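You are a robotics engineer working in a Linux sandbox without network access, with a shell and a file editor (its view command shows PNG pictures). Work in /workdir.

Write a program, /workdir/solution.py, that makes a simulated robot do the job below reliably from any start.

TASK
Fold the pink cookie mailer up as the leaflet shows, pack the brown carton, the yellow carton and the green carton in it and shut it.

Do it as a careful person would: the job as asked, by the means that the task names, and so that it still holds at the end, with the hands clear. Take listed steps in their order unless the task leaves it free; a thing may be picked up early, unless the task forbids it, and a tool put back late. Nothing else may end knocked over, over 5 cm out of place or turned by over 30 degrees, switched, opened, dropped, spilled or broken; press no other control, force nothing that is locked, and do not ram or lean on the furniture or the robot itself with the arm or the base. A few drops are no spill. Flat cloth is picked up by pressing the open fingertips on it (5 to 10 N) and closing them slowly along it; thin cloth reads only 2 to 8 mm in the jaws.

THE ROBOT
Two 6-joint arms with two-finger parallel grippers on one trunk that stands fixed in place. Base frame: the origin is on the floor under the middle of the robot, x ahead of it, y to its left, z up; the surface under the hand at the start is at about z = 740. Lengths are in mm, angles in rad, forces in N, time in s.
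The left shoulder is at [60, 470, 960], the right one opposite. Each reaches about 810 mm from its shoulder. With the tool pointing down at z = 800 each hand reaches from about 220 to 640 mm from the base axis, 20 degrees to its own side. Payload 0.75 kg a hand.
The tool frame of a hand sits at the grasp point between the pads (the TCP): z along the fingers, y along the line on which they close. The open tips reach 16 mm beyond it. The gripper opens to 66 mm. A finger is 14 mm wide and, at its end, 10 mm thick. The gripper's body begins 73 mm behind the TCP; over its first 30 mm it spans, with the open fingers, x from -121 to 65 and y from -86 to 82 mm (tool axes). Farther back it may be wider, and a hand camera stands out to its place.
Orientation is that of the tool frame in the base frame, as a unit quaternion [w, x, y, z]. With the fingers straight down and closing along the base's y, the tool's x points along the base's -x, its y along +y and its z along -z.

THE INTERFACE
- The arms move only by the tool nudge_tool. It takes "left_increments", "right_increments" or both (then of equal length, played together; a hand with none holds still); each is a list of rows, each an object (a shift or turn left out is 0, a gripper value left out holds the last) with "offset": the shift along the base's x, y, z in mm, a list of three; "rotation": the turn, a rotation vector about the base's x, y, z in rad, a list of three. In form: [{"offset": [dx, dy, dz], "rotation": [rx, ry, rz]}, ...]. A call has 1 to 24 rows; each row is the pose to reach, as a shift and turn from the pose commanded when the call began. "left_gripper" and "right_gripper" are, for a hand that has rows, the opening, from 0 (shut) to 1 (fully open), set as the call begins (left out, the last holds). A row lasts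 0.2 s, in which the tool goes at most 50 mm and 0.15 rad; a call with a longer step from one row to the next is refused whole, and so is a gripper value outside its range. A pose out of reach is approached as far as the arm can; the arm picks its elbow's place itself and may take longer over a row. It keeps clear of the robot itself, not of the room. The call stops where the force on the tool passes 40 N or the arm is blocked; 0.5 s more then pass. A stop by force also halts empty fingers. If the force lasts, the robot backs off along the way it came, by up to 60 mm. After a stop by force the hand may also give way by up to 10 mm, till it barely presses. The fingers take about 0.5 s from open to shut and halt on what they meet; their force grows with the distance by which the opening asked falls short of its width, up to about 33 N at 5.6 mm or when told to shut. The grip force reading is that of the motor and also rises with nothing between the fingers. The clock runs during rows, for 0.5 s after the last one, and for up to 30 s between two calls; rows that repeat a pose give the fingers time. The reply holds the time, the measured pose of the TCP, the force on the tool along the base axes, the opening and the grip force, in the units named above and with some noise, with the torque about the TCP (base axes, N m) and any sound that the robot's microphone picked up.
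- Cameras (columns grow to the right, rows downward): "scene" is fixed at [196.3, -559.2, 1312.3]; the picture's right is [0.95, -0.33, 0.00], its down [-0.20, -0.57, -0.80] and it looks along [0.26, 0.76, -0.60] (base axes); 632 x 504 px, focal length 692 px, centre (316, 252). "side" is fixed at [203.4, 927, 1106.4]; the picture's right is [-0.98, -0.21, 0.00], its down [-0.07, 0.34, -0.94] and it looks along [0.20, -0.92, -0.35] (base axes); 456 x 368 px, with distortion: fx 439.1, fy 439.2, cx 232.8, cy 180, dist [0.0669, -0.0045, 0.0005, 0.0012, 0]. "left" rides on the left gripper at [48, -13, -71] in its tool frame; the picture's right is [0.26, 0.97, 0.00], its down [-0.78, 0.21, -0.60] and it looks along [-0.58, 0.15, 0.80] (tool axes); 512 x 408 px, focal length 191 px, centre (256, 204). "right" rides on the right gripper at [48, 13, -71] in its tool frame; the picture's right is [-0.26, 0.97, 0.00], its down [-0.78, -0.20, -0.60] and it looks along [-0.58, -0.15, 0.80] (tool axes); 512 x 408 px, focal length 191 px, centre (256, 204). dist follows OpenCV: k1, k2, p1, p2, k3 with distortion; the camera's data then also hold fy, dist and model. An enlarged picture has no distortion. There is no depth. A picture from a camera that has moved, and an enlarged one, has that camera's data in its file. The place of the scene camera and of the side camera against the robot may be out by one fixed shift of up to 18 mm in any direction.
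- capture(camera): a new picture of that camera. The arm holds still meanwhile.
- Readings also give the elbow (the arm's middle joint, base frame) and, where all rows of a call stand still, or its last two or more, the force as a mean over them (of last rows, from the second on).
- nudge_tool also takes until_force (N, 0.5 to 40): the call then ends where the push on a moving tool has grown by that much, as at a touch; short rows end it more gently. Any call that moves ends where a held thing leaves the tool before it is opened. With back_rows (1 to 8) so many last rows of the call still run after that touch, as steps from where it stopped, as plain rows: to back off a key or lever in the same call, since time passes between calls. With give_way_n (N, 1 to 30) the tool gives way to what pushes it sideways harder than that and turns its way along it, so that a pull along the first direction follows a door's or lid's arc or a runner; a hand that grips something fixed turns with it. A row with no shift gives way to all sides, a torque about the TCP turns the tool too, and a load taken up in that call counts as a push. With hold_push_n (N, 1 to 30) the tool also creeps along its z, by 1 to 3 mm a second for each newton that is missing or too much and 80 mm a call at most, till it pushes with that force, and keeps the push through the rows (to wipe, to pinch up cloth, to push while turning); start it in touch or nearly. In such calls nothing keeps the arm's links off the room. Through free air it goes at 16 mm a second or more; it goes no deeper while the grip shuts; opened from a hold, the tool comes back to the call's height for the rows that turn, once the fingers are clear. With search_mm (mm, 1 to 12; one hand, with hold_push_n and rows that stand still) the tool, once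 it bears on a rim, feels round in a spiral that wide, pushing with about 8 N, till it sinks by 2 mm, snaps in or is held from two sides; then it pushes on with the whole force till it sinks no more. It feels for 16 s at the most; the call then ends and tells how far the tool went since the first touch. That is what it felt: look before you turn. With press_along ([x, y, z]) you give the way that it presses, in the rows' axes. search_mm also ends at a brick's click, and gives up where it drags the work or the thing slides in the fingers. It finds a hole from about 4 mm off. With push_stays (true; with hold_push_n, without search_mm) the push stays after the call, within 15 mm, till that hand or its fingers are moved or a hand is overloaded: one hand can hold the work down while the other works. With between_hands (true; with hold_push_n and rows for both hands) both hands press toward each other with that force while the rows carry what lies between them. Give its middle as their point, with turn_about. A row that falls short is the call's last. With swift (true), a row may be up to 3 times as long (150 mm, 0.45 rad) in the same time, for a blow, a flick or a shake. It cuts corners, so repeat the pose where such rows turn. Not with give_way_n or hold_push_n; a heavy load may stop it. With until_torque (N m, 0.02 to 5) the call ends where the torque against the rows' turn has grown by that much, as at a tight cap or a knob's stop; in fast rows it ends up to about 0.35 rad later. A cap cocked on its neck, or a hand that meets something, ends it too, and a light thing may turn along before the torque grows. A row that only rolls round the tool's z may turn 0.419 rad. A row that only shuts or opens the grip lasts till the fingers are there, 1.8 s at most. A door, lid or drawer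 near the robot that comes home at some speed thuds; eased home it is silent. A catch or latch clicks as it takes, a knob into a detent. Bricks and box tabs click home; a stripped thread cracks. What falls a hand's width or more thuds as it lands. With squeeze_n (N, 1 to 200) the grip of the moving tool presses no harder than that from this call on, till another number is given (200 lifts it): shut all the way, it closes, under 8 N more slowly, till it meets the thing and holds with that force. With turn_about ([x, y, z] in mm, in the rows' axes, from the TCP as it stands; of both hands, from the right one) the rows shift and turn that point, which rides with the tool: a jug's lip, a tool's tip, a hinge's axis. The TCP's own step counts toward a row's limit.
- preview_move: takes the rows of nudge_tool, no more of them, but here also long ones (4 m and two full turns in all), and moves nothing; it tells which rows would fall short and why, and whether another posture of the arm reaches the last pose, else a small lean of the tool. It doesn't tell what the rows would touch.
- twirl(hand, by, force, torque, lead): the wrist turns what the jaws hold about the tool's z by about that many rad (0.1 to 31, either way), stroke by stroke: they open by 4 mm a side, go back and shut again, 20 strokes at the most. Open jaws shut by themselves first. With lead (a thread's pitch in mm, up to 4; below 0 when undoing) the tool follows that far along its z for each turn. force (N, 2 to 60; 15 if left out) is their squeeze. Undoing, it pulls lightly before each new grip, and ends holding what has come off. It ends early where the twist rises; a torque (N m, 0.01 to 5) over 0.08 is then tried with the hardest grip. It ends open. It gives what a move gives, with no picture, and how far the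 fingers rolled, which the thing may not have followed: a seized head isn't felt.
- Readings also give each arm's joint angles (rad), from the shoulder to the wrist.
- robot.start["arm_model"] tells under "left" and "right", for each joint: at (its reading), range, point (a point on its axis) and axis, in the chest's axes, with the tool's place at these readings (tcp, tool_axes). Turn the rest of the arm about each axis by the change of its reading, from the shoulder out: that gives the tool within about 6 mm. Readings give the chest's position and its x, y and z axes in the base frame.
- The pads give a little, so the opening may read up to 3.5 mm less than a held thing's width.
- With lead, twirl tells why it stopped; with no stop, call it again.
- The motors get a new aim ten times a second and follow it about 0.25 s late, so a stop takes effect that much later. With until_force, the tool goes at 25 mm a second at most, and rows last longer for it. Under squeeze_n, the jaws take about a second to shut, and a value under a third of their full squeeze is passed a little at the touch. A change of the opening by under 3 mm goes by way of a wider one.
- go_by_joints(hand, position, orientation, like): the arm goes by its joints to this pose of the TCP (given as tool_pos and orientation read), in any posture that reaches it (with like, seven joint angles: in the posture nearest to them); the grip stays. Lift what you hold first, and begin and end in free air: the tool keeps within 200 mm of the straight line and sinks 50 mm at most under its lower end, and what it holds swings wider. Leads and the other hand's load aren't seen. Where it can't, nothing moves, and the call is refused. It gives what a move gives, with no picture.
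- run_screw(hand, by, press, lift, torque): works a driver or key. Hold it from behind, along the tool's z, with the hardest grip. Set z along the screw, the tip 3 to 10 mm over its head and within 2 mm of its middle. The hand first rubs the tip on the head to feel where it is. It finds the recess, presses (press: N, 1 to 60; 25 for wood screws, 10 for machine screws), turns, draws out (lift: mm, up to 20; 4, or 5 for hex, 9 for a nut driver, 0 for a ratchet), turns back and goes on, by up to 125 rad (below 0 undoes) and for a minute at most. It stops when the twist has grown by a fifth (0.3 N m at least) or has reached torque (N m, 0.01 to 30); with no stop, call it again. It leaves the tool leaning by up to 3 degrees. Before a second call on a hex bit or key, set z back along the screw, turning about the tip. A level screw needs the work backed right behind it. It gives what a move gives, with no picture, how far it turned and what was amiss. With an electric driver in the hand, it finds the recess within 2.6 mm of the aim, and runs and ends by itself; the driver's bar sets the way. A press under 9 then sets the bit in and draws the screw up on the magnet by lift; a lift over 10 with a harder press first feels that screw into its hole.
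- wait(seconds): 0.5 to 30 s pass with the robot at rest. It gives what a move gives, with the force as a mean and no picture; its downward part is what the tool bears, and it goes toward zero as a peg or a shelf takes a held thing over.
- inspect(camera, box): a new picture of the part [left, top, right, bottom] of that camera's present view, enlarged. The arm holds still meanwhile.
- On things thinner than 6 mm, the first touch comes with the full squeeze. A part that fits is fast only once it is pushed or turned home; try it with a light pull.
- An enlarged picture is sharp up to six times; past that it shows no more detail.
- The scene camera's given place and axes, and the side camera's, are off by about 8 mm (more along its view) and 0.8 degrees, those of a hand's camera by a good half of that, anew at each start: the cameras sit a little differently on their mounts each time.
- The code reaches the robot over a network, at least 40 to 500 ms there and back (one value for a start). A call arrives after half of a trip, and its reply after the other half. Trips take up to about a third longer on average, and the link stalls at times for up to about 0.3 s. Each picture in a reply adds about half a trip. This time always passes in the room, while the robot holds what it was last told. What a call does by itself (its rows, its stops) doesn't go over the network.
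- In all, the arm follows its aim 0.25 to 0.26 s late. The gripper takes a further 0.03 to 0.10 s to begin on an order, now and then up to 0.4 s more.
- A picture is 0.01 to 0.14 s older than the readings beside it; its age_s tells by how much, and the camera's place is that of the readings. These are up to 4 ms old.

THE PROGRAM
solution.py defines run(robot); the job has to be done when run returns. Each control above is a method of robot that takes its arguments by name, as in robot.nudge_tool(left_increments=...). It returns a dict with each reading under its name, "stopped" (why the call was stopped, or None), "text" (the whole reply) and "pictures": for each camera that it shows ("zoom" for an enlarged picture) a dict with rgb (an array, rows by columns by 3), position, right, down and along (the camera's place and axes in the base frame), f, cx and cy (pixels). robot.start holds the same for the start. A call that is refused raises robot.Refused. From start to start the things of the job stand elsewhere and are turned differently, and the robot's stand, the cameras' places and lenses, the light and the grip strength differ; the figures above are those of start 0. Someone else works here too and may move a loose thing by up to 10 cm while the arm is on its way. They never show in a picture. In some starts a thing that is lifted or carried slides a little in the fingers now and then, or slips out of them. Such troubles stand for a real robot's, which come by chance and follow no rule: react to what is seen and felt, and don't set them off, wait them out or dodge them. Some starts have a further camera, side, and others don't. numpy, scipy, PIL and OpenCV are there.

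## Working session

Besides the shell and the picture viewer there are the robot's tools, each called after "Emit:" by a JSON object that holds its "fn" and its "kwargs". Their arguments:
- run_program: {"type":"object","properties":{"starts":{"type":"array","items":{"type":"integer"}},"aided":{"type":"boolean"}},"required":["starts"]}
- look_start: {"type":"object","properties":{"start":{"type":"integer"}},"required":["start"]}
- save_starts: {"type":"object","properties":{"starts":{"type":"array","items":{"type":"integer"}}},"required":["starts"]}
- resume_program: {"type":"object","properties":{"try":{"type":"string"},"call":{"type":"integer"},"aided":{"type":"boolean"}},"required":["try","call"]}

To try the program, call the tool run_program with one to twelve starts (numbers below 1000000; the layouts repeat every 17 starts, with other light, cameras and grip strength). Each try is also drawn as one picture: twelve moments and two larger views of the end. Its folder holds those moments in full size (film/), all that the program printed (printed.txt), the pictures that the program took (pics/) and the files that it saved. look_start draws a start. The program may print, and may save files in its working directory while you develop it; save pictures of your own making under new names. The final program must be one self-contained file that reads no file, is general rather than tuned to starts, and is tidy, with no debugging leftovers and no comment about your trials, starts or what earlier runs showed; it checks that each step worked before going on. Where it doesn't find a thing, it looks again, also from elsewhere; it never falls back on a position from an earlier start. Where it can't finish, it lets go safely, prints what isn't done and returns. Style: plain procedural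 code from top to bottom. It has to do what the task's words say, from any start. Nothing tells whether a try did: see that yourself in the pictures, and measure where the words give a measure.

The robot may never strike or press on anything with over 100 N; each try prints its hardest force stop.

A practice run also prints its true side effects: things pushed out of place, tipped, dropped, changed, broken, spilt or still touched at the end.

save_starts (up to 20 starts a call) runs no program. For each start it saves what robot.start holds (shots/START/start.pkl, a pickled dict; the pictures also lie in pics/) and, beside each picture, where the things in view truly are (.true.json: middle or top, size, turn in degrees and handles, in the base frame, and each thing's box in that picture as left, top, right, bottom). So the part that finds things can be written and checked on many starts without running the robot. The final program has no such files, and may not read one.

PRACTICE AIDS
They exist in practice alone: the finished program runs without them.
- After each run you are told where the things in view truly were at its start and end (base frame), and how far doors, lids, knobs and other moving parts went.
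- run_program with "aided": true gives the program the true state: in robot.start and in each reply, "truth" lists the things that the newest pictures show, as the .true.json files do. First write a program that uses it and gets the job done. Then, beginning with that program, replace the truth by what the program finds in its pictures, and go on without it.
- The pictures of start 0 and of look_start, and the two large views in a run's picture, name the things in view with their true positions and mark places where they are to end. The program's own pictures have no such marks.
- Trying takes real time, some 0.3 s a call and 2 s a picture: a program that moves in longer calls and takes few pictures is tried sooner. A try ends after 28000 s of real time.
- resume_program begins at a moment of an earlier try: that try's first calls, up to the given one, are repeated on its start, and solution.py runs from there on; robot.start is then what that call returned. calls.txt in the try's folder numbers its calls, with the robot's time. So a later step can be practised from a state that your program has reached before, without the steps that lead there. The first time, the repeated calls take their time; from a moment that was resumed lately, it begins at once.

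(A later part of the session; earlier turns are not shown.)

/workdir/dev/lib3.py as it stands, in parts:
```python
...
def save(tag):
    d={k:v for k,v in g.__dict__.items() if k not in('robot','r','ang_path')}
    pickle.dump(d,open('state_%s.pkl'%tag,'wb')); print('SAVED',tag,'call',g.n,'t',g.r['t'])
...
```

```bash
cd /workdir; cat f/p6_pack.py f/p7_shut.py f/p8_run.py
```

```text
# ---------------------------------------------------------------- the cartons

SLOTS = (45, -45, 0)
PACKING_PITCH = -18
GRASP_HEIGHT = 15
GRASP_OPENING = 56
ROW = (290, 380, 470, 560)
HAND_LANE = vec((345, -100), (545, -100), (545, -205), (345, -205))


def work_area():
    """For each cell of the table's grid, its distance from where the mailer and the low hands will pass."""
    grid = table_grid(5)
    free = np.ones(grid.shape[:2], np.uint8)
    outlines = [HAND_LANE]
    stops = [frame(), SCOOPING_PLACE, *REARING_WAY, WAY_HOME, HOME]
    for leg, (start, end) in enumerate(zip(stops, stops[1:])):
        for x, y, yaw in np.linspace(start, start + np.r_[end[:2] - start[:2], wrap(end[2] - start[2])], 12):
            outlines += [np.array(panel[3]) @ rz(yaw)[:2, :2].T + (x, y) for name, panel in PANELS.items()
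                         if leg < 3 or name.split()[-1] in ("floor", "outer", "top", "inner")]
    for outline in outlines:
        cv2.fillPoly(free, [np.round((outline - grid[0, 0, :2]) / 5).astype(np.int32)], 0)
    return 5 * cv2.distanceTransform(free, cv2.DIST_L2, 5)


def gap_to(area, pose):
    columns, rows = np.round((carton_points(pose)[:, :2] - table_grid(5)[0, 0, :2]) / 5).astype(int).T
    return area[rows, columns].min()


def in_the_way():
    area = work_area()
    return sorted((c for c in COLOURS if gap_to(area, job.cartons[c]) < 14), key=lambda c: job.cartons[c][1])


def obstacles_for(colour):
    return np.vstack([mailer_points()] + [carton_points(job.cartons[c]) for c in COLOURS if c != colour])


def over_carton(pose, turn, pitch, lean=0):
    axes = rz(pose[2] + turn) @ rx(lean) @ tool_axes("right", pitch, 0, -180)
    return vec(*pose[:2], TABLE + GRASP_HEIGHT) - axes @ TIP, axes, ZERO


def best_grasp(pose, obstacles, pitches, leans=(0,)):
    """The (turn, pitch, lean) that suits best to take a carton at a pose; None if none does."""
    found = []
    for turn, pitch, lean in itertools.product((0, 180), pitches, leans):
        grasp = over_carton(pose, turn, pitch, lean)
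        postures = [posture("right", *w[:2]) for w in (grasp, shifted(grasp, z=70), shifted(grasp, z=25, back=110))]
        if all(q is not None and q[1] < 1.16 and q[4] > 0.3 and abs(q[5]) < 2.9 for q in postures):
            gap = min(room("right", shifted(grasp, back=back), GRASP_OPENING, obstacles) for back in (0, 25, 110))
            strain = max(0, 0.6 - min(q[4] for q in postures)) + max(0, max(q[2] for q in postures) - 2.6)
            if gap > 3:
                found.append((abs(lean) + abs(pitch) / 4 + 40 * strain - min(gap, 20), (turn, pitch, lean)))
    return min(found)[1] if found else None


def take_carton(colour, way):
    """Picks a carton up in one of the ways that best_grasp tells."""
    hand, grasp = "right", over_carton(job.cartons[colour], *way)
    swing({hand: shifted(grasp, z=25, back=110), "left": parked("left")}, {hand: OPEN})
    move(hand, shifted(grasp, back=110), free=True)
    grasp = over_carton(look_at_carton(colour), *way)
    move(hand, shifted(grasp, back=25), 20, grip=GRASP_OPENING, free=True)
    settle(hand)
    move(hand, grasp, 8)
    need(norm(measured(hand)[0] - grasp[0]) < 7, f"a finger has met the {colour} carton")
    set_grip(hand, 0, squeeze_n=15)
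    set_grip(hand, 0)
    need(23 < width(hand) < 44, f"the {colour} carton isn't in the fingers")
    job.carrying = True
    move(hand, shifted(grasp, z=70), 20)


def release_carton(opening, waypoint):
    need(width("right") > 23, "the carton has slipped from the fingers")
    job.carrying = False
    move("right", waypoint, grip=opening, squeeze_n=200)


def free_spot(colour, pitch):
    """A pose out of the way at which a carton can be set down and later be taken for packing."""
    obstacles, now, area = obstacles_for(colour), job.cartons[colour], work_area()
    others = np.vstack([carton_points(job.cartons[c]) for c in COLOURS if c != colour])[:, :2]
    spots = [vec(x, y, 0) for x in range(290, 575, 10) for y in range(-250, -150, 10)]
    for pose in sorted(spots, key=lambda pose: norm(pose[:2] - now[:2]) / 4 + pose[1] + 150 * (pose[0] not in ROW)):
        beside = (np.abs(others - pose[:2]) - (CARTON[:2] / 2 + (14, 34))).max(1).min()
        if beside > 0 and gap_to(area, pose) > 19 and best_grasp(pose, obstacles, [PACKING_PITCH]):
            way = best_grasp(pose, obstacles, [pitch])
            if way:
                return over_carton(pose, *way), pose
    return None


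def set_aside(*colours):
    """Moves the first of these cartons for which there is a grasp and a free spot."""
    for colour in colours:
        way = best_grasp(job.cartons[colour], obstacles_for(colour), (0, -18, 18, -30, 30), (0, -8, 8, -15, 15))
        found = way and free_spot(colour, way[1])
        if found:
            break
    need(found, "there is no way to set a carton aside")
    take_carton(colour, way)
    down, job.cartons[colour] = found
    swing({"right": shifted(down, z=70)})
    move("right", shifted(down, z=12), 15, free=True)
    move("right", shifted(down, z=1), 5)
    release_carton(GRASP_OPENING, shifted(down, z=1))
    move("right", [shifted(down, back=45), shifted(down, back=45, z=90)], 25, free=True)


def over_box(u, v, z):
    return spot((u, v, z), tool_axes("right", PACKING_PITCH, 0, -180))


def sink_into_slot(u, slot, height, depth):
    """Lowers the hand between the packed cartons, a little aside if it lands on one; returns its v."""
    for aside in (0, -4, 4, -8, 8, 0):
        move("right", [over_box(u, slot + aside, height), over_box(u, slot + aside, depth)], 8)
        if where("right")[2] < depth + 9:
            break
        move("right", over_box(u, slot + aside, height), 8)
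    return slot + aside


def make_room(slot):
    """Opens the fingers in a slot, which pushes the cartons beside it apart."""
    hand = "right"
    swing({hand: over_box(4, -200, 150), "left": parked("left")}, {hand: 0})
    move(hand, over_box(6, slot, 105), 25, free=True)
    confirm(hand)
    move(hand, over_box(6, slot, 70), 12, free=True)
    settle(hand)
    v = sink_into_slot(6, slot, 42, 15)
    move(hand, [over_box(6, v, 15), over_box(6, slot, 15)], grip=38)
    set_grip(hand, 38)
    set_grip(hand, 10)
    move(hand, [over_box(6, slot, 60), over_box(4, slot, 115), over_box(4, -200, 150)], 25, free=True)


def pack(colour):
    def clearance(v):
        return min([abs(v - taken) for taken in job.packed.values()] + [60])

    hand, slot = "right", max(SLOTS, key=clearance)
    way = best_grasp(job.cartons[colour], obstacles_for(colour), [PACKING_PITCH])
    if not way:
        return set_aside(colour)
    q = posture(hand, *over_box(4, slot, 28)[:2])
    if q is None or q[1] > 1.18:
        hold_side("left", CLOSING_PLACE)
        return free_side("left")
    narrow = clearance(slot) < 60
    if narrow:
        make_room(slot)

    take_carton(colour, way)
    place, axes, _ = arms[hand].aim
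    move(hand, (vec(place[0], min(place[1], job.origin[1] - 280), TABLE + 100), axes, ZERO), 25)
    swing({hand: over_box(4, -280, 105)})
    move(hand, over_box(4, slot, 100), 25)
    look(["left"])
    u, depth = np.clip(3 - slide_in_hand(colour), -12, 9), 31 if narrow else 28
    move(hand, over_box(u, slot, 84), 10, free=True)
    settle(hand)
    v = sink_into_slot(u, slot, 54, depth) - 3 * np.sign(slot)
    release_carton(45, over_box(u, v, depth))
    move(hand, over_box(u, v, 70), 10)
    move(hand, [over_box(4, v, 115), over_box(4, -200, 150)], 25, free=True)


# ---------------------------------------------------------------- tuck flap, wings and lid

def hold_side(hand, place):
    """Grips a finished side wall and brings the mailer to a place by it."""
    def grasp():
        return spot((-24, SIDE[hand] * 89.7, 38), tool_axes(hand, -8, 0, -180))

    swing({hand: shifted(grasp(), u=-10, v=SIDE[hand] * 70, z=20, back=70)}, {hand: 36})
    move(hand, shifted(grasp(), back=70), free=True)
    confirm(hand)
    move(hand, shifted(grasp(), back=30), 15, free=True)
    settle(hand)
    move(hand, grasp(), 8, free=True)
    move(hand, pressing(grasp(), 8), grip=0)
    need(5 < width(hand) < 12, "the side wall isn't in the fingers")
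    if distance_from(place) > 8:
        carry(hand, place, grasp)
        move(hand, pressing(grasp(), 8))
    look([OTHER[hand]])


def free_side(hand):
    move(hand, shifted(arms[hand].aim), grip=34)
    move(hand, shifted(arms[hand].aim, back=80), 15, free=True)
    move(hand, shifted(arms[hand].aim, v=SIDE[hand] * 70, z=40), free=True)


def lid_frame(back, lid):
    """The middle of the lid's crease, and axes with x out of the lid's outer face and z along the lid."""
    return vec(51.4 + 58 * cos(back), 0, CARD / 2 + 58 * sin(back)), ry(90 - back - lid)


def fold_tuck(hand):
    """Pinches the tuck flap from the side and bends it so that it rests at a good half of square."""
    back, lid, start, top = job.angles["back"], job.angles["lid"], job.angles["tuck"], 102

    def pinch(angle):
        crease, axes = lid_frame(back - (angle - start) / 25, lid - (angle - start) / 12)
        flap = axes @ ry(-angle)
        target = crease + axes @ vec(0, 0, 99.4) + flap @ vec(0, SIDE[hand] * 56, 31)
        return spot(target, flap @ tool_axes(hand, 0, 80, 90))

    swing({hand: shifted(pinch(start), v=SIDE[hand] * 70)}, {hand: 50})
    move(hand, pinch(start), 12, free=True)
    settle(hand)
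    set_grip(hand, 0)
    need(holds_card(hand), "the tuck flap isn't in the fingers")
    move(hand, [pinch(angle) for angle in np.linspace(start, top, 9)], 10)
    dwell(3)
    move(hand, [pinch(angle) for angle in np.linspace(top, 0.56 * top, 5)], 12)
    set_grip(hand, 30)
    move(hand, shifted(arms[hand].aim, v=SIDE[hand] * 70), 14, free=True)
    expect({"tuck": 54})


def fold_wing(hand):
    """Sweeps a wing round with one finger and pinches it nearly flat against the lid."""
    crease, lid = lid_frame(job.angles["back"], job.angles["lid"])
    axes, gap = lid @ tool_axes(hand, 0, 62, 90), 7.5

    def pad(ahead, v, opening=OPEN):
        point = vec(0, -np.sign(axes[0, 1]) * opening / 2, 14)
        return spot(crease + lid @ vec(-ahead, SIDE[hand] * v, 42), axes, point)

    pinched = pad(gap, 52, gap + 1.5)
    swing({hand: shifted(pad(-10, 185), z=90)}, {hand: OPEN})
    move(hand, [pad(-22, 160), pad(-22, 114)], 18, free=True)
    move(hand, [pad(10, 112), pad(25, 103), pad(33, 90), pad(32, 74), pad(23, 54)], 7)
    move(hand, line(pad(23, 54), pinched, count=3), 50, grip=gap + 1.5)
    dwell(3)
    move(hand, line(pinched, pad(33, 60), count=3), 50, grip=OPEN)
    move(hand, [pad(33, 90), pad(30, 170)], 12)
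    expect({hand + " wing": 96})


def tuck_is_folded():
    return job.angles["tuck"] > 42


def wing_is_folded(hand):
    return job.angles[hand + " wing"] > 90


def fold_flaps(hand):
    hold_side(OTHER[hand], HOME if hand == "left" else CLOSING_PLACE)
    if not tuck_is_folded():
        fold_tuck(hand)
        look([hand])
    if not wing_is_folded(hand):
        fold_wing(hand)
    free_side(OTHER[hand])


def lid_slope():
    """The lid's angle over the open top: 0 when shut."""
    return 180 - job.angles["back"] - job.angles["lid"]


def on_lid(slope, back, along):
    """A point of the lid's middle line, and the lid's outward normal."""
    crease = vec(51.4 + 58 * cos(back), 0, 59.3)
    return crease + along * vec(-cos(slope), 0, sin(slope)), vec(sin(slope), 0, cos(slope))


def before_front(hand, gap=0):
    return spot((-63 - gap, SIDE[hand] * 12, 34), rz(SIDE[hand] * 18) @ tool_axes(hand, 0, 62, -90))


def lower_lid():
    """Creases the lid till it stands half open by itself; the left hand keeps the box from sliding."""
    hand, other, low = "right", "left", 33
    start, back = lid_slope(), job.angles["back"]
    axes = rz(22) @ tool_axes(hand, 0, 54, -90)

    def finger(slope, gap=0):
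        point, normal = on_lid(slope, np.interp(slope, (60, max(start, 61)), (90, back)), 78)
        push = 0 if gap else np.interp(slope, (30, 95), (2, 0))
        return spot(point + normal * (CARD / 2 + gap), axes, tip_corner(axes, vec(-1, 0, -1)), -normal * push)

    swing({other: shifted(before_front(other, 8), v=110, z=70), hand: shifted(finger(start, 14), v=-120, z=40)},
          {hand: 0, other: 0})
    move(other, before_front(other, 8), free=True)
    confirm(hand)
    move(other, before_front(other), 8, free=True)
    move(hand, finger(start, 14), 25, free=True)
    move(hand, [finger(slope) for slope in np.linspace(start, low, 9)], 7)
    move(hand, [finger(45), finger(60), finger(80, 14), shifted(finger(80, 14), v=-120, z=40)], 14)
    move(other, [before_front(other, 8), shifted(before_front(other, 8), v=110, z=70)], free=True)
    expect({"lid": 26, "back": 87})
    job.lowered = True


def tuck_is_in():
    """With the tuck flap outside, the lid springs far up."""
    return lid_slope() < 20 or lid_slope() < 33 and job.angles["tuck"] > 80


def lead_tuck_in():
    """A left finger bends the tuck flap and draws it behind the front wall; the right hand pushes the lid home."""
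    hand, other, lever = "left", "right", 33
    start, bend, back = lid_slope(), job.angles["tuck"], job.angles["back"]
    axes, rear_axes = rz(22) @ tool_axes(hand, 0, 63, -90), rz(26) @ tool_axes(other, 0, 53, -90)
    corner, rear_corner = tip_corner(axes, vec(1, 0, -1)), tip_corner(rear_axes, vec(-1, 0, -1))

    def finger(slope, tuck, gap=0):
        crease, _ = on_lid(slope, np.interp(tuck, (bend, bend + 35), (back, 88)), 99.4)
        along, normal = vec(-cos(tuck - slope), 0, -sin(tuck - slope)), vec(-sin(tuck - slope), 0, cos(tuck - slope))
        push = np.clip(tuck - bend, 0, 0.42 * tuck) * 4.4 / lever
        return spot(crease + along * lever + normal * (CARD / 2 + gap), axes, corner, -normal * push)

    def rear(u, z, v=-18, press=0):
        return spot((u, v, z), rear_axes, rear_corner, -press * UP)

    swing({other: rear(60, 122, -158), hand: shifted(finger(start, bend, 18), v=90, z=40)}, {hand: 0, other: 0})
    move_both({other: [rear(80, 82), rear(80, 22)], hand: finger(start, bend, 18)}, 25, free=True)
    confirm(hand)
    move(other, rear(54.5, 22), 8, free=True)
    stop = rear(54.5, 22)
    settle(hand)
    move(hand, finger(start, bend), 6)
    for slope, tuck in (((start + 41) / 2, bend + 2), (41, bend + 5), (39, max(72, bend + 8)), (38, 88), (37, 101),
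                        (29, 101), (21, 100)):
        brace = job.axes @ vec(-max(0, tuck - 60) / 8, 0, 0)
        play({hand: line(arms[hand].aim, finger(slope, tuck), 6), other: [(*stop[:2], brace)]})
        given = where(other, rear_corner)[0] - 54.5
        if tuck > 70 and given > 0:
            set_frame(*to_base((given, 0, 0))[:2], job.yaw)

    before = where(hand)
    move(other, [stop, rear(74, 24)], 5)
    set_frame(*to_base((max(0, where(hand)[0] - before[0] - 3), 0, 0))[:2], job.yaw)
    move(other, [rear(74, 95), rear(-6, 104, -10)], 20)
    move(other, [rear(-6, 85, -10), rear(-6, 80, -10, 5), rear(-8, 70, -10, 8)], 4)
    away = spot((-67, 0, where(hand, corner)[2] + 4), axes, corner)
    move(hand, away, 8)
    move(other, [rear(-10, 62, -10, 9), rear(-10, 59, -10, 12)], 4)
    dwell(6)
    move(other, [rear(-10, 62, -10), rear(-10, 85, -10)], 5)
    move_both({other: rear(10, 130, -130), hand: shifted(away, v=60, z=90)}, 25)
    expect({"lid": 90, "tuck": 88, "back": 90})


def lid_is_shut():
    return lid_slope() < 5


def press_lid():
    hand = "left"
    axes = rz(22) @ tool_axes(hand, 0, 63, -90)

    def finger(z, press=0):
        return spot((-24, 0, z), axes, tip_corner(axes, vec(1, 0, -1)), -press * UP)

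    above = 75 + 76 * math.tan(math.radians(np.clip(lid_slope(), 0, 40)))
    swing({hand: shifted(finger(above + 30), v=60)}, {hand: 0})
    move(hand, finger(above), free=True)
    confirm(hand)
    move(hand, [finger(75, 3), finger(60, 4)], 5)
    move(hand, finger(58, 9), 5)
    dwell(10)
    move(hand, [finger(68), finger(100)], 5)
    move(hand, shifted(finger(140), v=90), free=True)
    expect({"lid": 91, "tuck": 88, "back": 89})


# ---------------------------------------------------------------- the job

TRIES = 5


def let_go():
    """Stops pressing, opens the fingers a little, and draws both hands back and up."""
    job.carrying = False
    for hand in HANDS:
        try:
            move(hand, shifted(arms[hand].aim), grip=min(OPEN, width(hand) + 22), squeeze_n=200)
            if arms[hand].aim[0][2] < TABLE + 230:
                move(hand, shifted(arms[hand].aim, back=50), 12)
                move(hand, shifted(arms[hand].aim, v=SIDE[hand] * 60, z=TABLE + 250 - arms[hand].aim[0][2]), 20)
        except Trouble as trouble:
            print(f"the {hand} hand couldn't draw back: {trouble}")


def next_step():
    """The step that is needed next, with its arguments; None once the job is done."""
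    if not job.trusted:
        return (calibrate,)
    if job.lowered and tuck_is_in():
        return None if lid_is_shut() else (press_lid,)
    if job.lowered:
        return (lead_tuck_in,) if lid_slope() < 76 else (lower_lid,)
    if all(side_is_shut(hand) for hand in HANDS):
        for colour in COLOURS:
            if colour not in job.packed:
                return pack, colour
        for hand in HANDS:
            if not (tuck_is_folded() and wing_is_folded(hand)):
                return fold_flaps, hand
        return (lower_lid,)
    if job.angles["back"] < 20 and in_the_way():
        return set_aside, *in_the_way()
    if job.angles["back"] < 20 and distance_from(SCOOPING_PLACE) > (45 if front_is_started() else 25):
        return (slide_blank,)
    if job.angles["back"] < 55:
        return (raise_front_and_back,)
    if job.angles["front"] < 74:
        return (crease_front,)
    for hand in HANDS:
        if not (side_is_shut(hand) or ear_is_in(hand, "back") and ear_is_in(hand, "front")):
            return fold_ears, hand
    return shut_side, "right" if side_is_shut("left") else "left"


def look_after(step):
    if not job.trusted:
        return
    if step not in (calibrate, set_aside):
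        look()
    if step is pack:
        find_packed()
    if step in (calibrate, set_aside, slide_blank, pack) or step is shut_side and all(map(side_is_shut, HANDS)):
        find_cartons()


def attempt(step, *arguments):
    """Takes a step, and looks at what it has done."""
    try:
        step(*arguments)
    except Trouble as trouble:
        print(f"{step.__name__}: {trouble}")
        let_go()
    for tries_left in (2, 1, 0):
        try:
            return look_after(step)
        except Trouble as trouble:
            need(tries_left, trouble)
            let_go()


def run(robot):
    set_up(robot)
    job.carrying, job.lowered, job.cartons, job.packed, job.trusted = False, False, {}, {}, []
    set_frame(*HOME)
    job.angles, job.changed = {name: 0.0 for name in PANELS if name != "floor"}, set()
    tries = collections.Counter()
    try:
        for step in iter(next_step, None):
            tries[step] += 1
            need(tries[step] <= TRIES, f"{step[0].__name__} didn't work in {TRIES} tries")
            attempt(*step)
        print("The mailer is folded, packed and shut.")
        swing({hand: parked(hand) for hand in HANDS})
    except Trouble as trouble:
        print("The job isn't done:", trouble)
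        let_go()
```

```bash
cd /workdir; cat f/dev.py; ls runs | tail -20
```

```text
# ================= DEV =================
MAXTRY, MAXSIDE = 3, 2
import pickle, sys, time, traceback
np.set_printoptions(precision=1, suppress=True, linewidth=200)
D = SimpleNamespace(n=0, T={}, pics=0, looks=[], step='', seen={}, off=None, calls=[], fmax=0, dev=[], cpu=0, t0=time.time())
TN = {'front': 'front wall', 'back': 'back wall', 'lid': 'lid', 'tuck': 'tuck flap'}
for _h in HANDS:
    TN.update({f'{_h} {a}': f'{_h} {b}' for a, b in (('front ear', 'front ear'), ('back ear', 'back ear'), ('wing', 'lid wing'), ('outer', 'outer wall'), ('top', 'wall top'), ('inner', 'inner wall'))})
def short(k): return ''.join(w[0] for w in k.split()) if ' ' in k else k
def note(reply):
    for x in reply.get('truth') or []: D.T[x['name'].replace('pink cookie mailer ', '')] = dict(x, n=D.pics)
_call = call
def call(control, **arguments):
    D.n += 1
    r = _call(control, **arguments)
    if r.get('pictures'): D.pics += 1; note(r)
    if arguments.get('squeeze_n') == 15 and D.step.startswith('pack'): job.taken = (read_joints('right'), camera_now('right')['position'], camera_axes(camera_now('right')), {k: v.copy() for k, v in job.cartons.items()})
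    if 'left_tool_pos' in r:
        f = sys._getframe(1); names = []
        while f and len(names) < 7: names.append(f'{f.f_code.co_name}:{f.f_lineno}'); f = f.f_back
        names = [x for x in names if x.split(':')[0] not in ('send', 'play', 'move', 'move_both', 'set_grip', 'swing', 'move_held', 'attempt', '_attempt', 'run', '_run')]
        x = ' | '.join(l for l in r['text'].split('\n') if l and not l.startswith(('t:', 'left_', 'right_', 'chest', 'left joints', 'right joints', 'stops so')))
        s = f'{D.n} t{r["t"]:.0f} {"<".join(names[:2])} '
        if hasattr(job, 'origin'):
            for h in HANDS:
                if h + '_increments' in arguments:
                    s += f'{h[0]} tip{where(h)} err{(measured(h)[0] - arms[h].aim[0]) @ job.axes} F{np.array(r[h + "_contact_force"]) @ job.axes} w{width(h)} '
        D.calls.append(s + x[:200])
        if not VISION and names[0].split(':')[0] in ('click_side', 'press_side', 'roll_side', 'roll_side_again') and D.step.startswith('shut_side'):
            h = D.step.split()[1]; w = width(h); n0 = D.pics
            if h + '_increments' in arguments and (arguments.get('squeeze_n') in (15, 3) or names[0][0] == 'p' and arms[h].aim[2][2] < -20 or names[0][0] == 'r' and arms[h].aim[0][2] < 780 and w > 45):
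                picture(h); g = lambda k: f'{D.T[k]["now"]:.0f}' if k in D.T and D.T[k]['n'] > n0 else '?'
                D.click = getattr(D, 'click', '') + f' {w:.0f}:{g(h + " wall top")}/{g(h + " inner wall")}' + '!' * ('click' in r['text']) + (f'(b{g("back wall")} f{g("front wall")})' if names[0][0] == 'r' else '')
                D.calls.append('      ' + D.click[-30:])
        if not VISION and names[0].split(':')[0] in ('right_back_wall',):
            n0 = D.pics; picture('scene'); D.calls.append('      ' + ' '.join(f'{short(k)}={D.T[t]["now"]:.0f}' for k, t in TN.items() if t in D.T and D.T[t]['n'] > n0 and abs(D.T[t]['now']) > 2.5) + f' {true_frame()} z{D.T["pink cookie mailer"]["centre"][2]} {frame()}')
        if D.step == 'lead_tuck_in' and names[0].startswith('lead_tuck_in') and 'tip' in s and arms['left'].aim[0][2] < 825 and 'back wall' in D.T:
            n0 = D.pics; picture('side'); picture('scene'); g = lambda k: f'{D.T[k]["now"]:.0f}' if k in D.T and D.T[k]['n'] > n0 else '?'
            D.click = getattr(D, 'click', '') + f' {g("lid")}/{g("tuck flap")}'; D.calls.append(f'      {D.click[-10:]} {true_frame()} {frame()}')
        if r['stopped'] and 'left the tool' not in r['stopped'] or 'out of reach' in x: print('   STOP', s[:60], x[x.find('reach') + 36:][:90] if 'reach' in x else '')
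    return r
_picture = picture
def picture(name, points=None):
    v = _picture(name, points)
    if v: v['index'] = D.pics
    return v
def true_xy(c, yaw):
    o, p, a = D.off
    return vec(*(p + rz(a)[:2, :2] @ (vec(*c[:2]) - o)), yaw + a)
def true_frame():
    m = D.T['pink cookie mailer']; p = true_xy(m['centre'], m['yaw'] + 90); p[2] = wrap(p[2]); return p
def record(kind, views, **more):
    D.looks.append(dict(kind=kind, step=D.step, n=D.n, caller=[f.name for f in traceback.extract_stack()[-6:-2]], views=[{k: v for k, v in w.items() if k not in ('rgb', 'pink', 'hidden', 'card', 'coarse', 'tones') and not k.startswith('_')} for w in views],
        frame=frame(), angles=dict(job.angles), changed=set(job.changed), cartons={k: v.copy() for k, v in job.cartons.items()}, T=dict(D.T), off=D.off,
        hands={h: (*measured(h), width(h), read_joints(h)) for h in HANDS}, **more))
def fresh(name, views): return name in D.T and views and D.T[name]['n'] >= min(v['index'] for v in views)
def state():
    return ' '.join(f'{short(k)}={a:.0f}' for k, a in job.angles.items() if abs(a) > 2.5) + f' {frame()}'
def news():
    old = getattr(D, 'told', {}); new = {k: a for k, a in job.angles.items() if abs(a - old.get(k, 0)) > 3}; D.told = {**old, **new}
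    return ' '.join(f'{short(k)}={a:.0f}' for k, a in new.items()) + ' ' + str(frame().round().astype(int))
_track, _search_carton, _best_place, _confirm, _release_carton = track, search_carton, best_place, confirm, release_carton
def track(views, busy):
    record('track', views, quick=False); t0 = time.process_time()
    ok = _track(views, busy); bad = []; D.cpu += time.process_time() - t0
    if fresh('pink cookie mailer', views):
        p = true_frame(); d = frame() - p; D.dev.append(d); d = d - np.median(D.dev, 0); D.calls.append(f'      true {p}')
        if norm(d[:2]) + 2 * abs(d[2]) > 12:
            bad.append(f'pose {frame()}/{p}')
            if not VISION and norm(d[:2]) + 2 * abs(d[2]) > 20: set_frame(*p); bad.append('FIX')
        for k, t in TN.items():
            if fresh(t, views) and abs(job.angles[k] - D.T[t]['now']) > 9:
                bad.append(f'{short(k)} {job.angles[k]:.0f}/{D.T[t]["now"]:.0f}')
                if not VISION and abs(job.angles[k] - D.T[t]['now']) > 15: job.angles[k] = D.T[t]['now']; bad.append('FIX')
        D.calls.append('      TRUE ' + ' '.join(f'{short(k)}={D.T[t]["now"]:.0f}' for k, t in TN.items() if fresh(t, views) and abs(D.T[t]['now']) > 2.5))
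    if bad or not ok: print(f'   {D.n} track {ok}', *bad)
    D.calls.append('      ' + state())
    return ok
def best_place(views, shape):
    if sys._getframe(1).f_code.co_name == 'confirm': record('confirm', views)
    return _best_place(views, shape)
def release_carton(opening, waypoint):
    if opening < 50:
        v = picture('right'); record('held', [v], taken=getattr(job, 'taken', None)); c = D.step.split()[1] + ' carton'
        if fresh(c, [v]):
            t = D.T[c]; q = true_xy(t['centre'], t['yaw'] + 90)
            print(f'   {D.n} held {to_mailer(vec(*q[:2], t["centre"][2]))} tilt {t["tilt"]} tip {where("right")} w{width("right")} slide {D.slide:.0f}')
    _release_carton(opening, waypoint)
_slide = slide_in_hand
def slide_in_hand(c):
    D.slide = _slide(c); return D.slide
def search_carton(views, c):
    record('cartons', views, colours=[c])
    p = _search_carton(views, c)
    if fresh(c + ' carton', views) and D.off:
        t = D.T[c + ' carton']; q = true_xy(t['centre'], t['yaw'] + 90)
        bad = p is None or norm(p[:2] - q[:2]) > 12 or abs(wrap(p[2] - q[2], 180)) > 10
        if bad or t['tilt'] > 3: print(f'   {D.n} {c} seen {p} true {q} z {t["centre"][2]} tilt {t["tilt"]}')
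        if bad and not VISION: return q
    return p
_calibrate = calibrate
def calibrate():
    _calibrate(); m = D.T.get('pink cookie mailer')
    if m: D.off = (vec(*m['centre'][:2]), frame()[:2], wrap(job.yaw - m['yaw'] - 90))
    print('cal', D.n, job.reading['t'], frame(), job.trusted[2:], *(('off', D.off[1] - D.off[0], round(D.off[2], 1)) if m else ()))
def dump():
    pickle.dump(dict(looks=D.looks, arms=arms, cameras={k: {a: b for a, b in v.items() if a != 'rgb'} for k, v in job.cameras.items()}), open('looks.pkl', 'wb')); open('trace.txt', 'w').write('\n'.join(D.calls) + '\n')
_attempt = attempt
def attempt(step, *a):
    D.step = step.__name__ + ''.join(' ' + str(x) for x in a)
    pickle.dump((dict((k, v) for k, v in vars(job).items() if k not in ('robot', 'reading')), arms, {k: v for k, v in vars(D).items() if k not in ('looks', 'calls', 'resumed')}), open(f'state_{D.n}.pkl', 'wb'))
    if step not in (set_aside, calibrate): print(f'{D.n} t{job.reading["t"]:.0f} {news()} > {D.step.replace("raise_front_and_back", "rfb")}')
    D.calls.append('==== ' + D.step); D.seen[D.step] = D.seen.get(D.step, 0) + 1
    if STOP and D.step.startswith(STOP) or D.seen[D.step] > (MAXSIDE if step is shut_side else MAXTRY): raise SystemExit
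    _attempt(step, *a)
    if getattr(D, 'click', ''): print('  ', D.click); D.click = ''
_set_up = set_up
def set_up(robot):
    D.pick = int(abs(robot.start['left_tool_pos'][0] * 10 + robot.start['right_tool_pos'][1] * 10))
    if not RESUME: note(robot.start); _set_up(robot)
    else: job.robot, job.reading = robot, robot.start
    exec(VARY, globals())
_next_step = next_step
def next_step():
    if RESUME and not hasattr(D, 'resumed'):
        j, a, d = pickle.load(open(RESUME, 'rb')); vars(job).update(j); arms.update(a); vars(D).update(d); D.resumed = True; D.pics = 0; D.seen = {}; D.t0 = time.time()
        for t in D.T.values(): t['n'] = -1
        job.clicks = 0; job.lowered = getattr(job, 'lowered', False); exec(FIXUP, globals())
    return _next_step()
FIXUP = "pass"
VARY = """
pass
"""
_run = run
def run(robot):
    try: _run(robot)
    except SystemExit: pass
    except Exception: print(traceback.format_exc()[-900:])
    print(f'END {D.n} t{job.reading["t"]:.0f} real {time.strftime("%H:%M", time.gmtime(D.t0))}+{time.time() - D.t0:.0f} pics {D.pics} cpu {D.cpu:.0f} | {state() if hasattr(job, "origin") else ""}'); dump()
110_start2
110_start3
110_start4
110_start5
111_start17
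111_start18
111_start19
111_start20
111_start23
111_start24
111_start27
111_start28
112_start21
112_start22
112_start25
112_start26
112_start30
112_start31
112_start32
112_start33
```

```bash
cd /workdir/runs; cat 112_start21/printed.txt; grep -n "==== lower_lid" 112_start21/trace.txt; sed -n '/==== lower_lid/,$p' 112_start21/trace.txt | cut -c1-260 | tail -62; ls 112_start21 112_start21/film; ls 112_start21/pics | tail -30
```

```text
cal 48 138.3 [337.  146.2 -24.4] ['scene', 'side'] off [1.  2.2] 0.6
114 t278  [337 146 -24] > slide_blank
133 t320 lfe=3 [322 136  22] > rfb
208 t492 front=41 back=71 lfe=-0 rw=3 [390  21   6] > crease_front
   226 track True lfe -3/-18
226 t542 front=86 [409  27  15] > fold_ears left
   237 track True lfe -4/-18
255 t615 back=75 tuck=3 lfe=88 lbe=85 rt=3 [378  17   0] > fold_ears right
285 t690 rfe=89 rbe=85 [377  22   0] > shut_side left
336 t783 back=87 lbe=90 lo=90 lt=90 li=87 [375  24   0] > shut_side right
385 t878 front=90 rbe=90 ro=90 rt=91 ri=87 [378  18  -1] > pack brown
   408 held [ 3.8 45.5 34. ] tilt 1 tip [ 2.1 47.1 31.7] w38.7 slide 0
424 t949  [376  18  -2] > pack yellow
   447 held [ 10.2 -46.9  32. ] tilt 1 tip [  7.6 -45.1  32.3] w38.6 slide -3
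463 t1016  [377  19  -1] > pack green
   494 held [ 8.7 -1.7 30. ] tilt 1 tip [ 3.7 -0.8 30.3] w38.8 slide -1
504 t1091 lt=85 [377  19  -1] > fold_flaps left
543 t1181 tuck=57 lw=102 lt=88 li=90 rw=0 [378  18  -2] > fold_flaps right
572 t1241 rw=102 [386   2  -8] > lower_lid
586 t1272 back=91 lid=26 [385  -2 -14] > lead_tuck_in
   626 track True lid 89/71 tuck 85/104 lw 99/116 rw 104/116
    64/115 66/106 66/106 68/105 68/105 68/104 71/104
The mailer is folded, packed and shut.
END 627 t1344 real 02:06+2112 pics 203 cpu 23 | front=90 back=92 lid=89 tuck=85 lfe=90 lbe=90 lw=99 lo=90 lt=89 li=90 rfe=90 rbe=90 rw=104 ro=92 rt=89 ri=90 [388.8  -2.1 -11.7]
490:==== lower_lid
==== lower_lid
573 t1249 lower_lid:2093 l tip[-70.2 123.3 104.6] err[0.8 1.3 0.7] F[ 1.3 -1.7  1.3] w0.1 r tip[  89.1 -112.1  181.3] err[1.3 0.5 0.5] F[-4.1 -2.7  1.3] w0.0 
574 t1251 lower_lid:2095 l tip[-71.3  13.9  35. ] err[-0.4  1.9  1. ] F[-1.9  2.6  3.2] w0.1 
577 t1254 lower_lid:2097 l tip[-64.   12.1  34.9] err[-1.  0.  1.] F[-3.2  1.4  2.1] w0.1 
578 t1256 lower_lid:2098 r tip[ 87.3   6.5 141.5] err[-0.5 -1.   0.8] F[-4.7 -3.9  1.4] w0.0 
579 t1261 lower_lid:2099 r tip[ -5.    7.  108.8] err[ 0.8 -0.5  0.2] F[ 2.2 -1.3  3.2] w0.0 
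580 t1266 lower_lid:2100 r tip[  63.5 -112.5  183.7] err[ 0.3  0.1 -0.7] F[ 4.6  4.6 -1.1] w0.0 
581 t1268 lower_lid:2101 l tip[-70.7 120.9 103.1] err[ 0.3 -1.2 -0.9] F[ 2.8 -1.2 -3.3] w0.1 
582 t1272 look:1189<look_after:2231 l tip[-61.9  95.1 217.7] err[ 1.1 -0.7 -2.1] F[ 0.3  0.3 -2.2] w66.1 r tip[ -32.9 -113.2  218.5] err[ 0.   0.1 -0.1] F[2.8 4.3 0. ] w65.7 
      true [387.5  -2.3 -13.4]
      TRUE lid=26 tuck=56 lfe=89 lw=99 lt=88 rfe=89 rbe=90 rw=99 ro=90 rt=92 ri=87
      front=91 back=91 lid=26 tuck=58 lfe=90 lbe=90 lw=100 lo=89 lt=89 li=90 rfe=90 rbe=91 rw=104 ro=92 rt=89 ri=90 [384.7  -2.2 -13.6]
==== lead_tuck_in
587 t1280 lead_tuck_in:2127 l tip[-34.1  82.8 216.6] err[ 1.  -0.6  1. ] F[-0.2 -0.9  1.5] w0.0 r tip[  67.  -150.4  126.9] err[ 0.1 -0.4 -0.7] F[-4.1 -2.4  0.9] w0.1 
588 t1283 lead_tuck_in:2128 l tip[-34.7  -6.7 174.9] err[ 0.3 -0.1 -0.7] F[-4.   3.1  1.7] w0.0 r tip[ 85.4 -10.9  27.9] err[-1.5 -0.9  0.4] F[-3.7 -3.8  2.5] w0.1 
591 t1286 lead_tuck_in:2130 r tip[ 61.6 -11.8  26.4] err[ 0.3 -1.9 -1.2] F[ 5.2  4.  -3.7] w0.1 
592 t1288 lead_tuck_in:2133 l tip[-36.   -7.7 159. ] err[ 0.5 -1.1  1.3] F[0.4 0.8 1.8] w0.0 
593 t1290 lead_tuck_in:2137 l tip[-50.9  -7.  143. ] err[ 1.  -0.4  2.7] F[ 1.4 -1.   2.6] w0.0 r tip[ 61.1 -11.   27.3] err[-0.3 -1.  -0.3] F[ 4.   2.6 -3.6] w0.1 
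594 t1292 lead_tuck_in:2137 l tip[-63.7  -7.3 120.5] err[-0.2 -0.6  0.8] F[0.5 1.5 2.6] w0.0 r tip[ 60.9 -11.2  27.5] err[-0.5 -1.3 -0.1] F[ 4.6  3.9 -1.5] w0.1 
595 t1293 lead_tuck_in:2137 l tip[-62.2  -7.2 112.5] err[-0.1 -0.6  1.3] F[-4.1  1.3  4.2] w0.0 r tip[ 59.9 -10.6  27.9] err[-1.5 -0.6  0.2] F[ 5.9  3.5 -0.8] w0.1 
596 t1295 lead_tuck_in:2137 l tip[-53.5  -6.5 103.5] err[1.8 0.1 1.1] F[-5.1  1.8  5.1] w0.0 r tip[ 58.4 -11.1  27.4] err[-2.9 -1.1 -0.3] F[ 4.1  0.3 -0.2] w0.1 
597 t1296 lead_tuck_in:2137 l tip[-46.2  -4.7  99. ] err[3.2 1.9 2.6] F[-6.6  1.2  5.2] w0.0 r tip[56.1 -9.9 27.4] err[-5.2  0.  -0.3] F[6.1 0.7 2.6] w0.1 
598 t1298 lead_tuck_in:2137 l tip[-47.9  -4.5  88.2] err[4.7 2.1 5.3] F[-6.8  3.1  8.8] w0.0 r tip[ 58.2 -10.7  27.6] err[-3.1 -0.8 -0. ] F[ 7.9 -0.4  3. ] w0.1 
599 t1300 lead_tuck_in:2137 l tip[-52.9  -4.8  71.4] err[1.9 1.8 2.4] F[-10.4   5.4   8.1] w0.0 r tip[ 58.3 -11.5  27.1] err[-3.  -1.6 -0.6] F[8.1 0.  1.9] w0.1 
       64/115 [384.5  -1.3 -15.4] [384.7  -2.2 -13.6]
602 t1303 lead_tuck_in:2143 r tip[ 81.4 -11.3  29.3] err[ 0.5 -1.3 -0.2] F[-3.  -4.7  2.9] w0.1 
      115 66/106 [392.5   0.8 -11.4] [384.7  -2.2 -13.6]
605 t1307 lead_tuck_in:2145 r tip[  1.   -2.3 108.9] err[ 0.2 -0.3 -0.6] F[ 3.5  3.7 -3.2] w0.1 
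      106 66/106 [393.5   0.8 -11.4] [384.7  -2.3 -13.6]
608 t1312 lead_tuck_in:2146 r tip[ 0.5 -0.2 89.4] err[ 1.6  1.5 13.6] F[-0.2 -5.4 19.2] w0.1 
      106 68/105 [394.5   1.8 -11.4] [384.7  -2.3 -13.6]
611 t1315 lead_tuck_in:2148 l tip[-74.3  -6.1  72. ] err[ 0.5  0.5 -2.1] F[ 4.  -1.9 -3.5] w0.0 
      105 68/105 [394.5   1.8 -11.4] [384.7  -2.3 -13.6]
614 t1318 lead_tuck_in:2149 r tip[ 2.4  1.9 87.3] err[ 5.4  3.4 22.3] F[ 2.4 -5.2 25.5] w0.1 
      105 68/104 [394.5   1.8 -11.4] [384.7  -2.3 -13.6]
617 t1327 dwell:388<lead_tuck_in:2150 
618 t1329 lead_tuck_in:2151 r tip[-3.7 -3.7 88.5] err[-0.6 -1.7 -2.1] F[ 1.4  2.1 -2.3] w0.1 
      104 71/104 [390.5  -1.2 -11.4] [384.7  -2.3 -13.6]
621 t1333 lead_tuck_in:2152 l tip[-74.9  53.6 162.1] err[-0.   0.1 -1.9] F[ 3.8 -2.7 -3.7] w0.0 r tip[  16.3 -121.9  134.9] err[-0.5  0.1 -0.7] F[ 2.1  3.5 -1.7] w0.1 
622 t1337 look:1189<look_after:2231 l tip[-71.7  87.7 218.2] err[ 0.3 -0.6 -1.6] F[ 0.8 -0.2 -2.3] w66.1 r tip[ -21.9 -117.2  218.8] err[-0.2 -0.4  0.1] F[2.4 3.6 0.7] w65.9 
      true [390.5  -1.2 -11.4]
      TRUE lid=71 tuck=104 lfe=89 lw=116 lo=90 lt=88 li=92 rfe=89 rbe=90 rw=116 ro=90 rt=92 ri=87
      front=90 back=92 lid=89 tuck=85 lfe=90 lbe=90 lw=99 lo=90 lt=89 li=90 rfe=90 rbe=90 rw=104 ro=92 rt=89 ri=90 [388.8  -2.1 -11.7]
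627 t1344 <module>:74<_run_code:88 l tip[-134.2  319.7  245.5] err[ 2.4 -1.4 -0.5] F[ 4.4 -1.3  1.6] w66.1 r tip[   2.  -343.4  247.2] err[1.  1.4 1.2] F[2.7 1.  0. ] w65.9 
112_start21:
calls.txt
film
film.png
looks.pkl
pics
printed.txt
solution.py
state_0.pkl
state_114.pkl
state_133.pkl
state_208.pkl
state_226.pkl
state_255.pkl
state_285.pkl
state_336.pkl
state_385.pkl
state_424.pkl
state_463.pkl
state_504.pkl
state_54.pkl
state_543.pkl
state_572.pkl
state_586.pkl
state_75.pkl
state_95.pkl
trace.txt

112_start21/film:
00_0s.png
01_53s.png
02_110s.png
03_197s.png
04_311s.png
05_438s.png
06_690s.png
07_900s.png
08_1108s.png
09_1301s.png
10_1313s.png
11_1345s.png
659_scene.json
659_scene.png
661_side.json
661_side.png
662_scene.json
662_scene.png
664_side.json
664_side.png
665_scene.json
665_scene.png
667_side.json
667_side.png
668_scene.json
668_scene.png
670_side.json
670_side.png
671_scene.json
671_scene.png
674_side.json
674_side.png
675_scene.json
675_scene.png
678_zoom.json
678_zoom.png
679_zoom.json
679_zoom.png
680_zoom.json
680_zoom.png
681_zoom.json
681_zoom.png
```

```bash
cd /workdir; python3 -c "
from PIL import Image
ims=[Image.open(f'runs/112_start21/pics/{n}_zoom.png').convert('RGB') for n in (678,679,680,681)]
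print([i.size for i in ims])
W=Image.new('RGB',(1400,1120))
for k,i in enumerate(ims): W.paste(i.resize((700,560)),((k%2)*700,(k//2)*560))
W.save('v/s.png')"; for s in 25 26 30 31 33; do echo == $s; tail -12 runs/112_start$s/printed.txt | cut -c1-250; done
```

```text
[(512, 408), (512, 408), (632, 504), (456, 373)]
== 25
433 t921 lt=88 li=91 [378  23  -1] > pack yellow
   457 held [  4.5 -43.7  26. ] tilt 1 tip [  1.5 -43.8  29.7] w38.9 slide -1
473 t983 li=88 rw=3 [378  16   0] > pack green
   502 held [ 5.2 -0.2 28. ] tilt 0 tip [ 2.7 -0.7 30.3] w38.9 slide -1
512 t1040  [379  16   0] > fold_flaps left
552 t1124 back=84 tuck=55 lw=99 lt=91 rw=-3 [378  11  -1] > fold_flaps right
580 t1176 rw=99 [387   6  -7] > lower_lid
594 t1205 back=91 lid=26 [386  -1 -13] > lead_tuck_in
   636 track True lid 91/69 tuck 84/104 lw 100/110
    64/111 65/106 65/106 68/104 68/104 68/104 69/104
The mailer is folded, packed and shut.
END 637 t1275 real 02:06+2008 pics 204 cpu 24 | front=90 back=91 lid=91 tuck=84 lfe=90 lbe=90 lw=100 lo=91 lt=90 li=90 rfe=91 rbe=91 rw=101 ro=91 rt=89 ri=90 [391.3   1.1 -10.3]
== 26
638 t1175 lt=94 [377  15  -2] > pack green
   672 held [ 8.2  0.5 33. ] tilt 1 tip [ 4.1 -0.3 33.8] w38.7 slide -1
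682 t1244 lt=90 [377  -1  -1] > fold_flaps left
724 t1324 tuck=56 lw=100 [375  19   0] > fold_flaps right
754 t1374 rw=102 [383   0  -8] > lower_lid
768 t1401 back=91 lid=26 [384  -4 -15] > lead_tuck_in
   810 track True tuck 113/101 lw 102/122
    63/114 65/105 65/105 68/103 68/103 69/103 73/101
810 t1453 lid=74 tuck=113 li=90 ri=90 [388  -2 -13] > press_lid
   824 track True lw 102/151
The mailer is folded, packed and shut.
END 825 t1489 real 02:06+2440 pics 267 cpu 39 | front=88 back=92 lid=91 tuck=84 lfe=91 lbe=90 lw=102 lo=90 lt=93 li=89 rfe=90 rbe=90 rw=100 ro=90 rt=98 ri=91 [388.   -1.9 -12.6]
== 30
505 t868  [377  19  -1] > pack green
   539 held [ 3.7 -3.2 25. ] tilt 1 tip [ 2.4 -1.3 29.6] w38.6 slide 0
549 t925  [377  24  -2] > fold_flaps left
590 t999 back=82 tuck=57 lw=100 [374  19   0] > fold_flaps right
618 t1045 rw=103 [386   2  -8] > lower_lid
632 t1070 back=92 lid=24 rw=100 [389  -1 -13] > lead_tuck_in
    63/113 64/104 65/104 68/101 68/101 68/101 65/100
672 t1116 front=84 lid=38 tuck=65 [387  -8 -10] > lead_tuck_in
   712 track True lid 98/66 tuck 80/99
    66/111 66/99 66/99 68/99 68/99 68/99 66/99
The mailer is folded, packed and shut.
END 713 t1172 real 02:06+1909 pics 244 cpu 32 | front=83 back=91 lid=98 tuck=80 lfe=90 lbe=91 lw=101 lo=91 lt=89 li=89 rfe=91 rbe=90 rw=101 ro=90 rt=88 ri=90 [390.4  -4.1  -7.5]
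== 31
440 t1035  [378  17  -2] > pack yellow
   461 held [  7.3 -45.6  30. ] tilt 0 tip [  4.1 -44.6  31.1] w39.0 slide -2
477 t1102  [377  15  -1] > pack green
   509 held [ 9.7 -1.5 27. ] tilt 1 tip [ 5.7 -0.2 30.8] w38.4 slide -2
519 t1182 lfe=90 [378  10  -1] > fold_flaps left
563 t1286 back=85 tuck=56 lw=101 [373  17   0] > fold_flaps right
593 t1351 rw=100 [385   2  -8] > lower_lid
607 t1384 back=92 lid=23 tuck=59 [384  -1 -13] > lead_tuck_in
   647 track True lid 91/70 tuck 85/103 lw 101/114 rw 101/114
    63/113 65/106 65/106 68/104 68/104 68/104 70/103
The mailer is folded, packed and shut.
END 648 t1460 real 02:06+2261 pics 209 cpu 22 | front=90 back=91 lid=91 tuck=85 lfe=91 lbe=91 lw=101 lo=92 lt=92 li=90 rfe=90 rbe=90 rw=101 ro=90 rt=90 ri=90 [388.5   1.6 -10.7]
== 33
   507 held [  8.6 -47.9  30. ] tilt 1 tip [  7.5 -46.1  28.9] w39.0 slide -5
523 t998 li=83 [374  26  -1] > pack green
   557 held [10.7 -4.1 33. ] tilt 1 tip [ 5.9 -2.  31.7] w38.9 slide -2
567 t1059 li=90 [375  21   0] > fold_flaps left
607 t1136 back=85 tuck=56 lw=99 [374  20   0] > fold_flaps right
637 t1188 rw=98 [384   8  -8] > lower_lid
651 t1215 front=91 back=92 lid=23 [384   5 -14] > lead_tuck_in
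    66/112 65/106 65/106 68/104 68/104 68/104 67/103
693 t1268 front=87 lid=40 tuck=67 [382  -7 -14] > lead_tuck_in
    68/106 66/101 66/101 88/91 88/91 91/88 91/88
The mailer is folded, packed and shut.
END 736 t1327 real 02:06+2190 pics 245 cpu 39 | front=85 back=92 lid=100 tuck=96 lfe=90 lbe=90 lw=98 lo=90 lt=84 li=89 rfe=90 rbe=90 rw=97 ro=89 rt=99 ri=89 [388.9  -7.6 -11.5]
```

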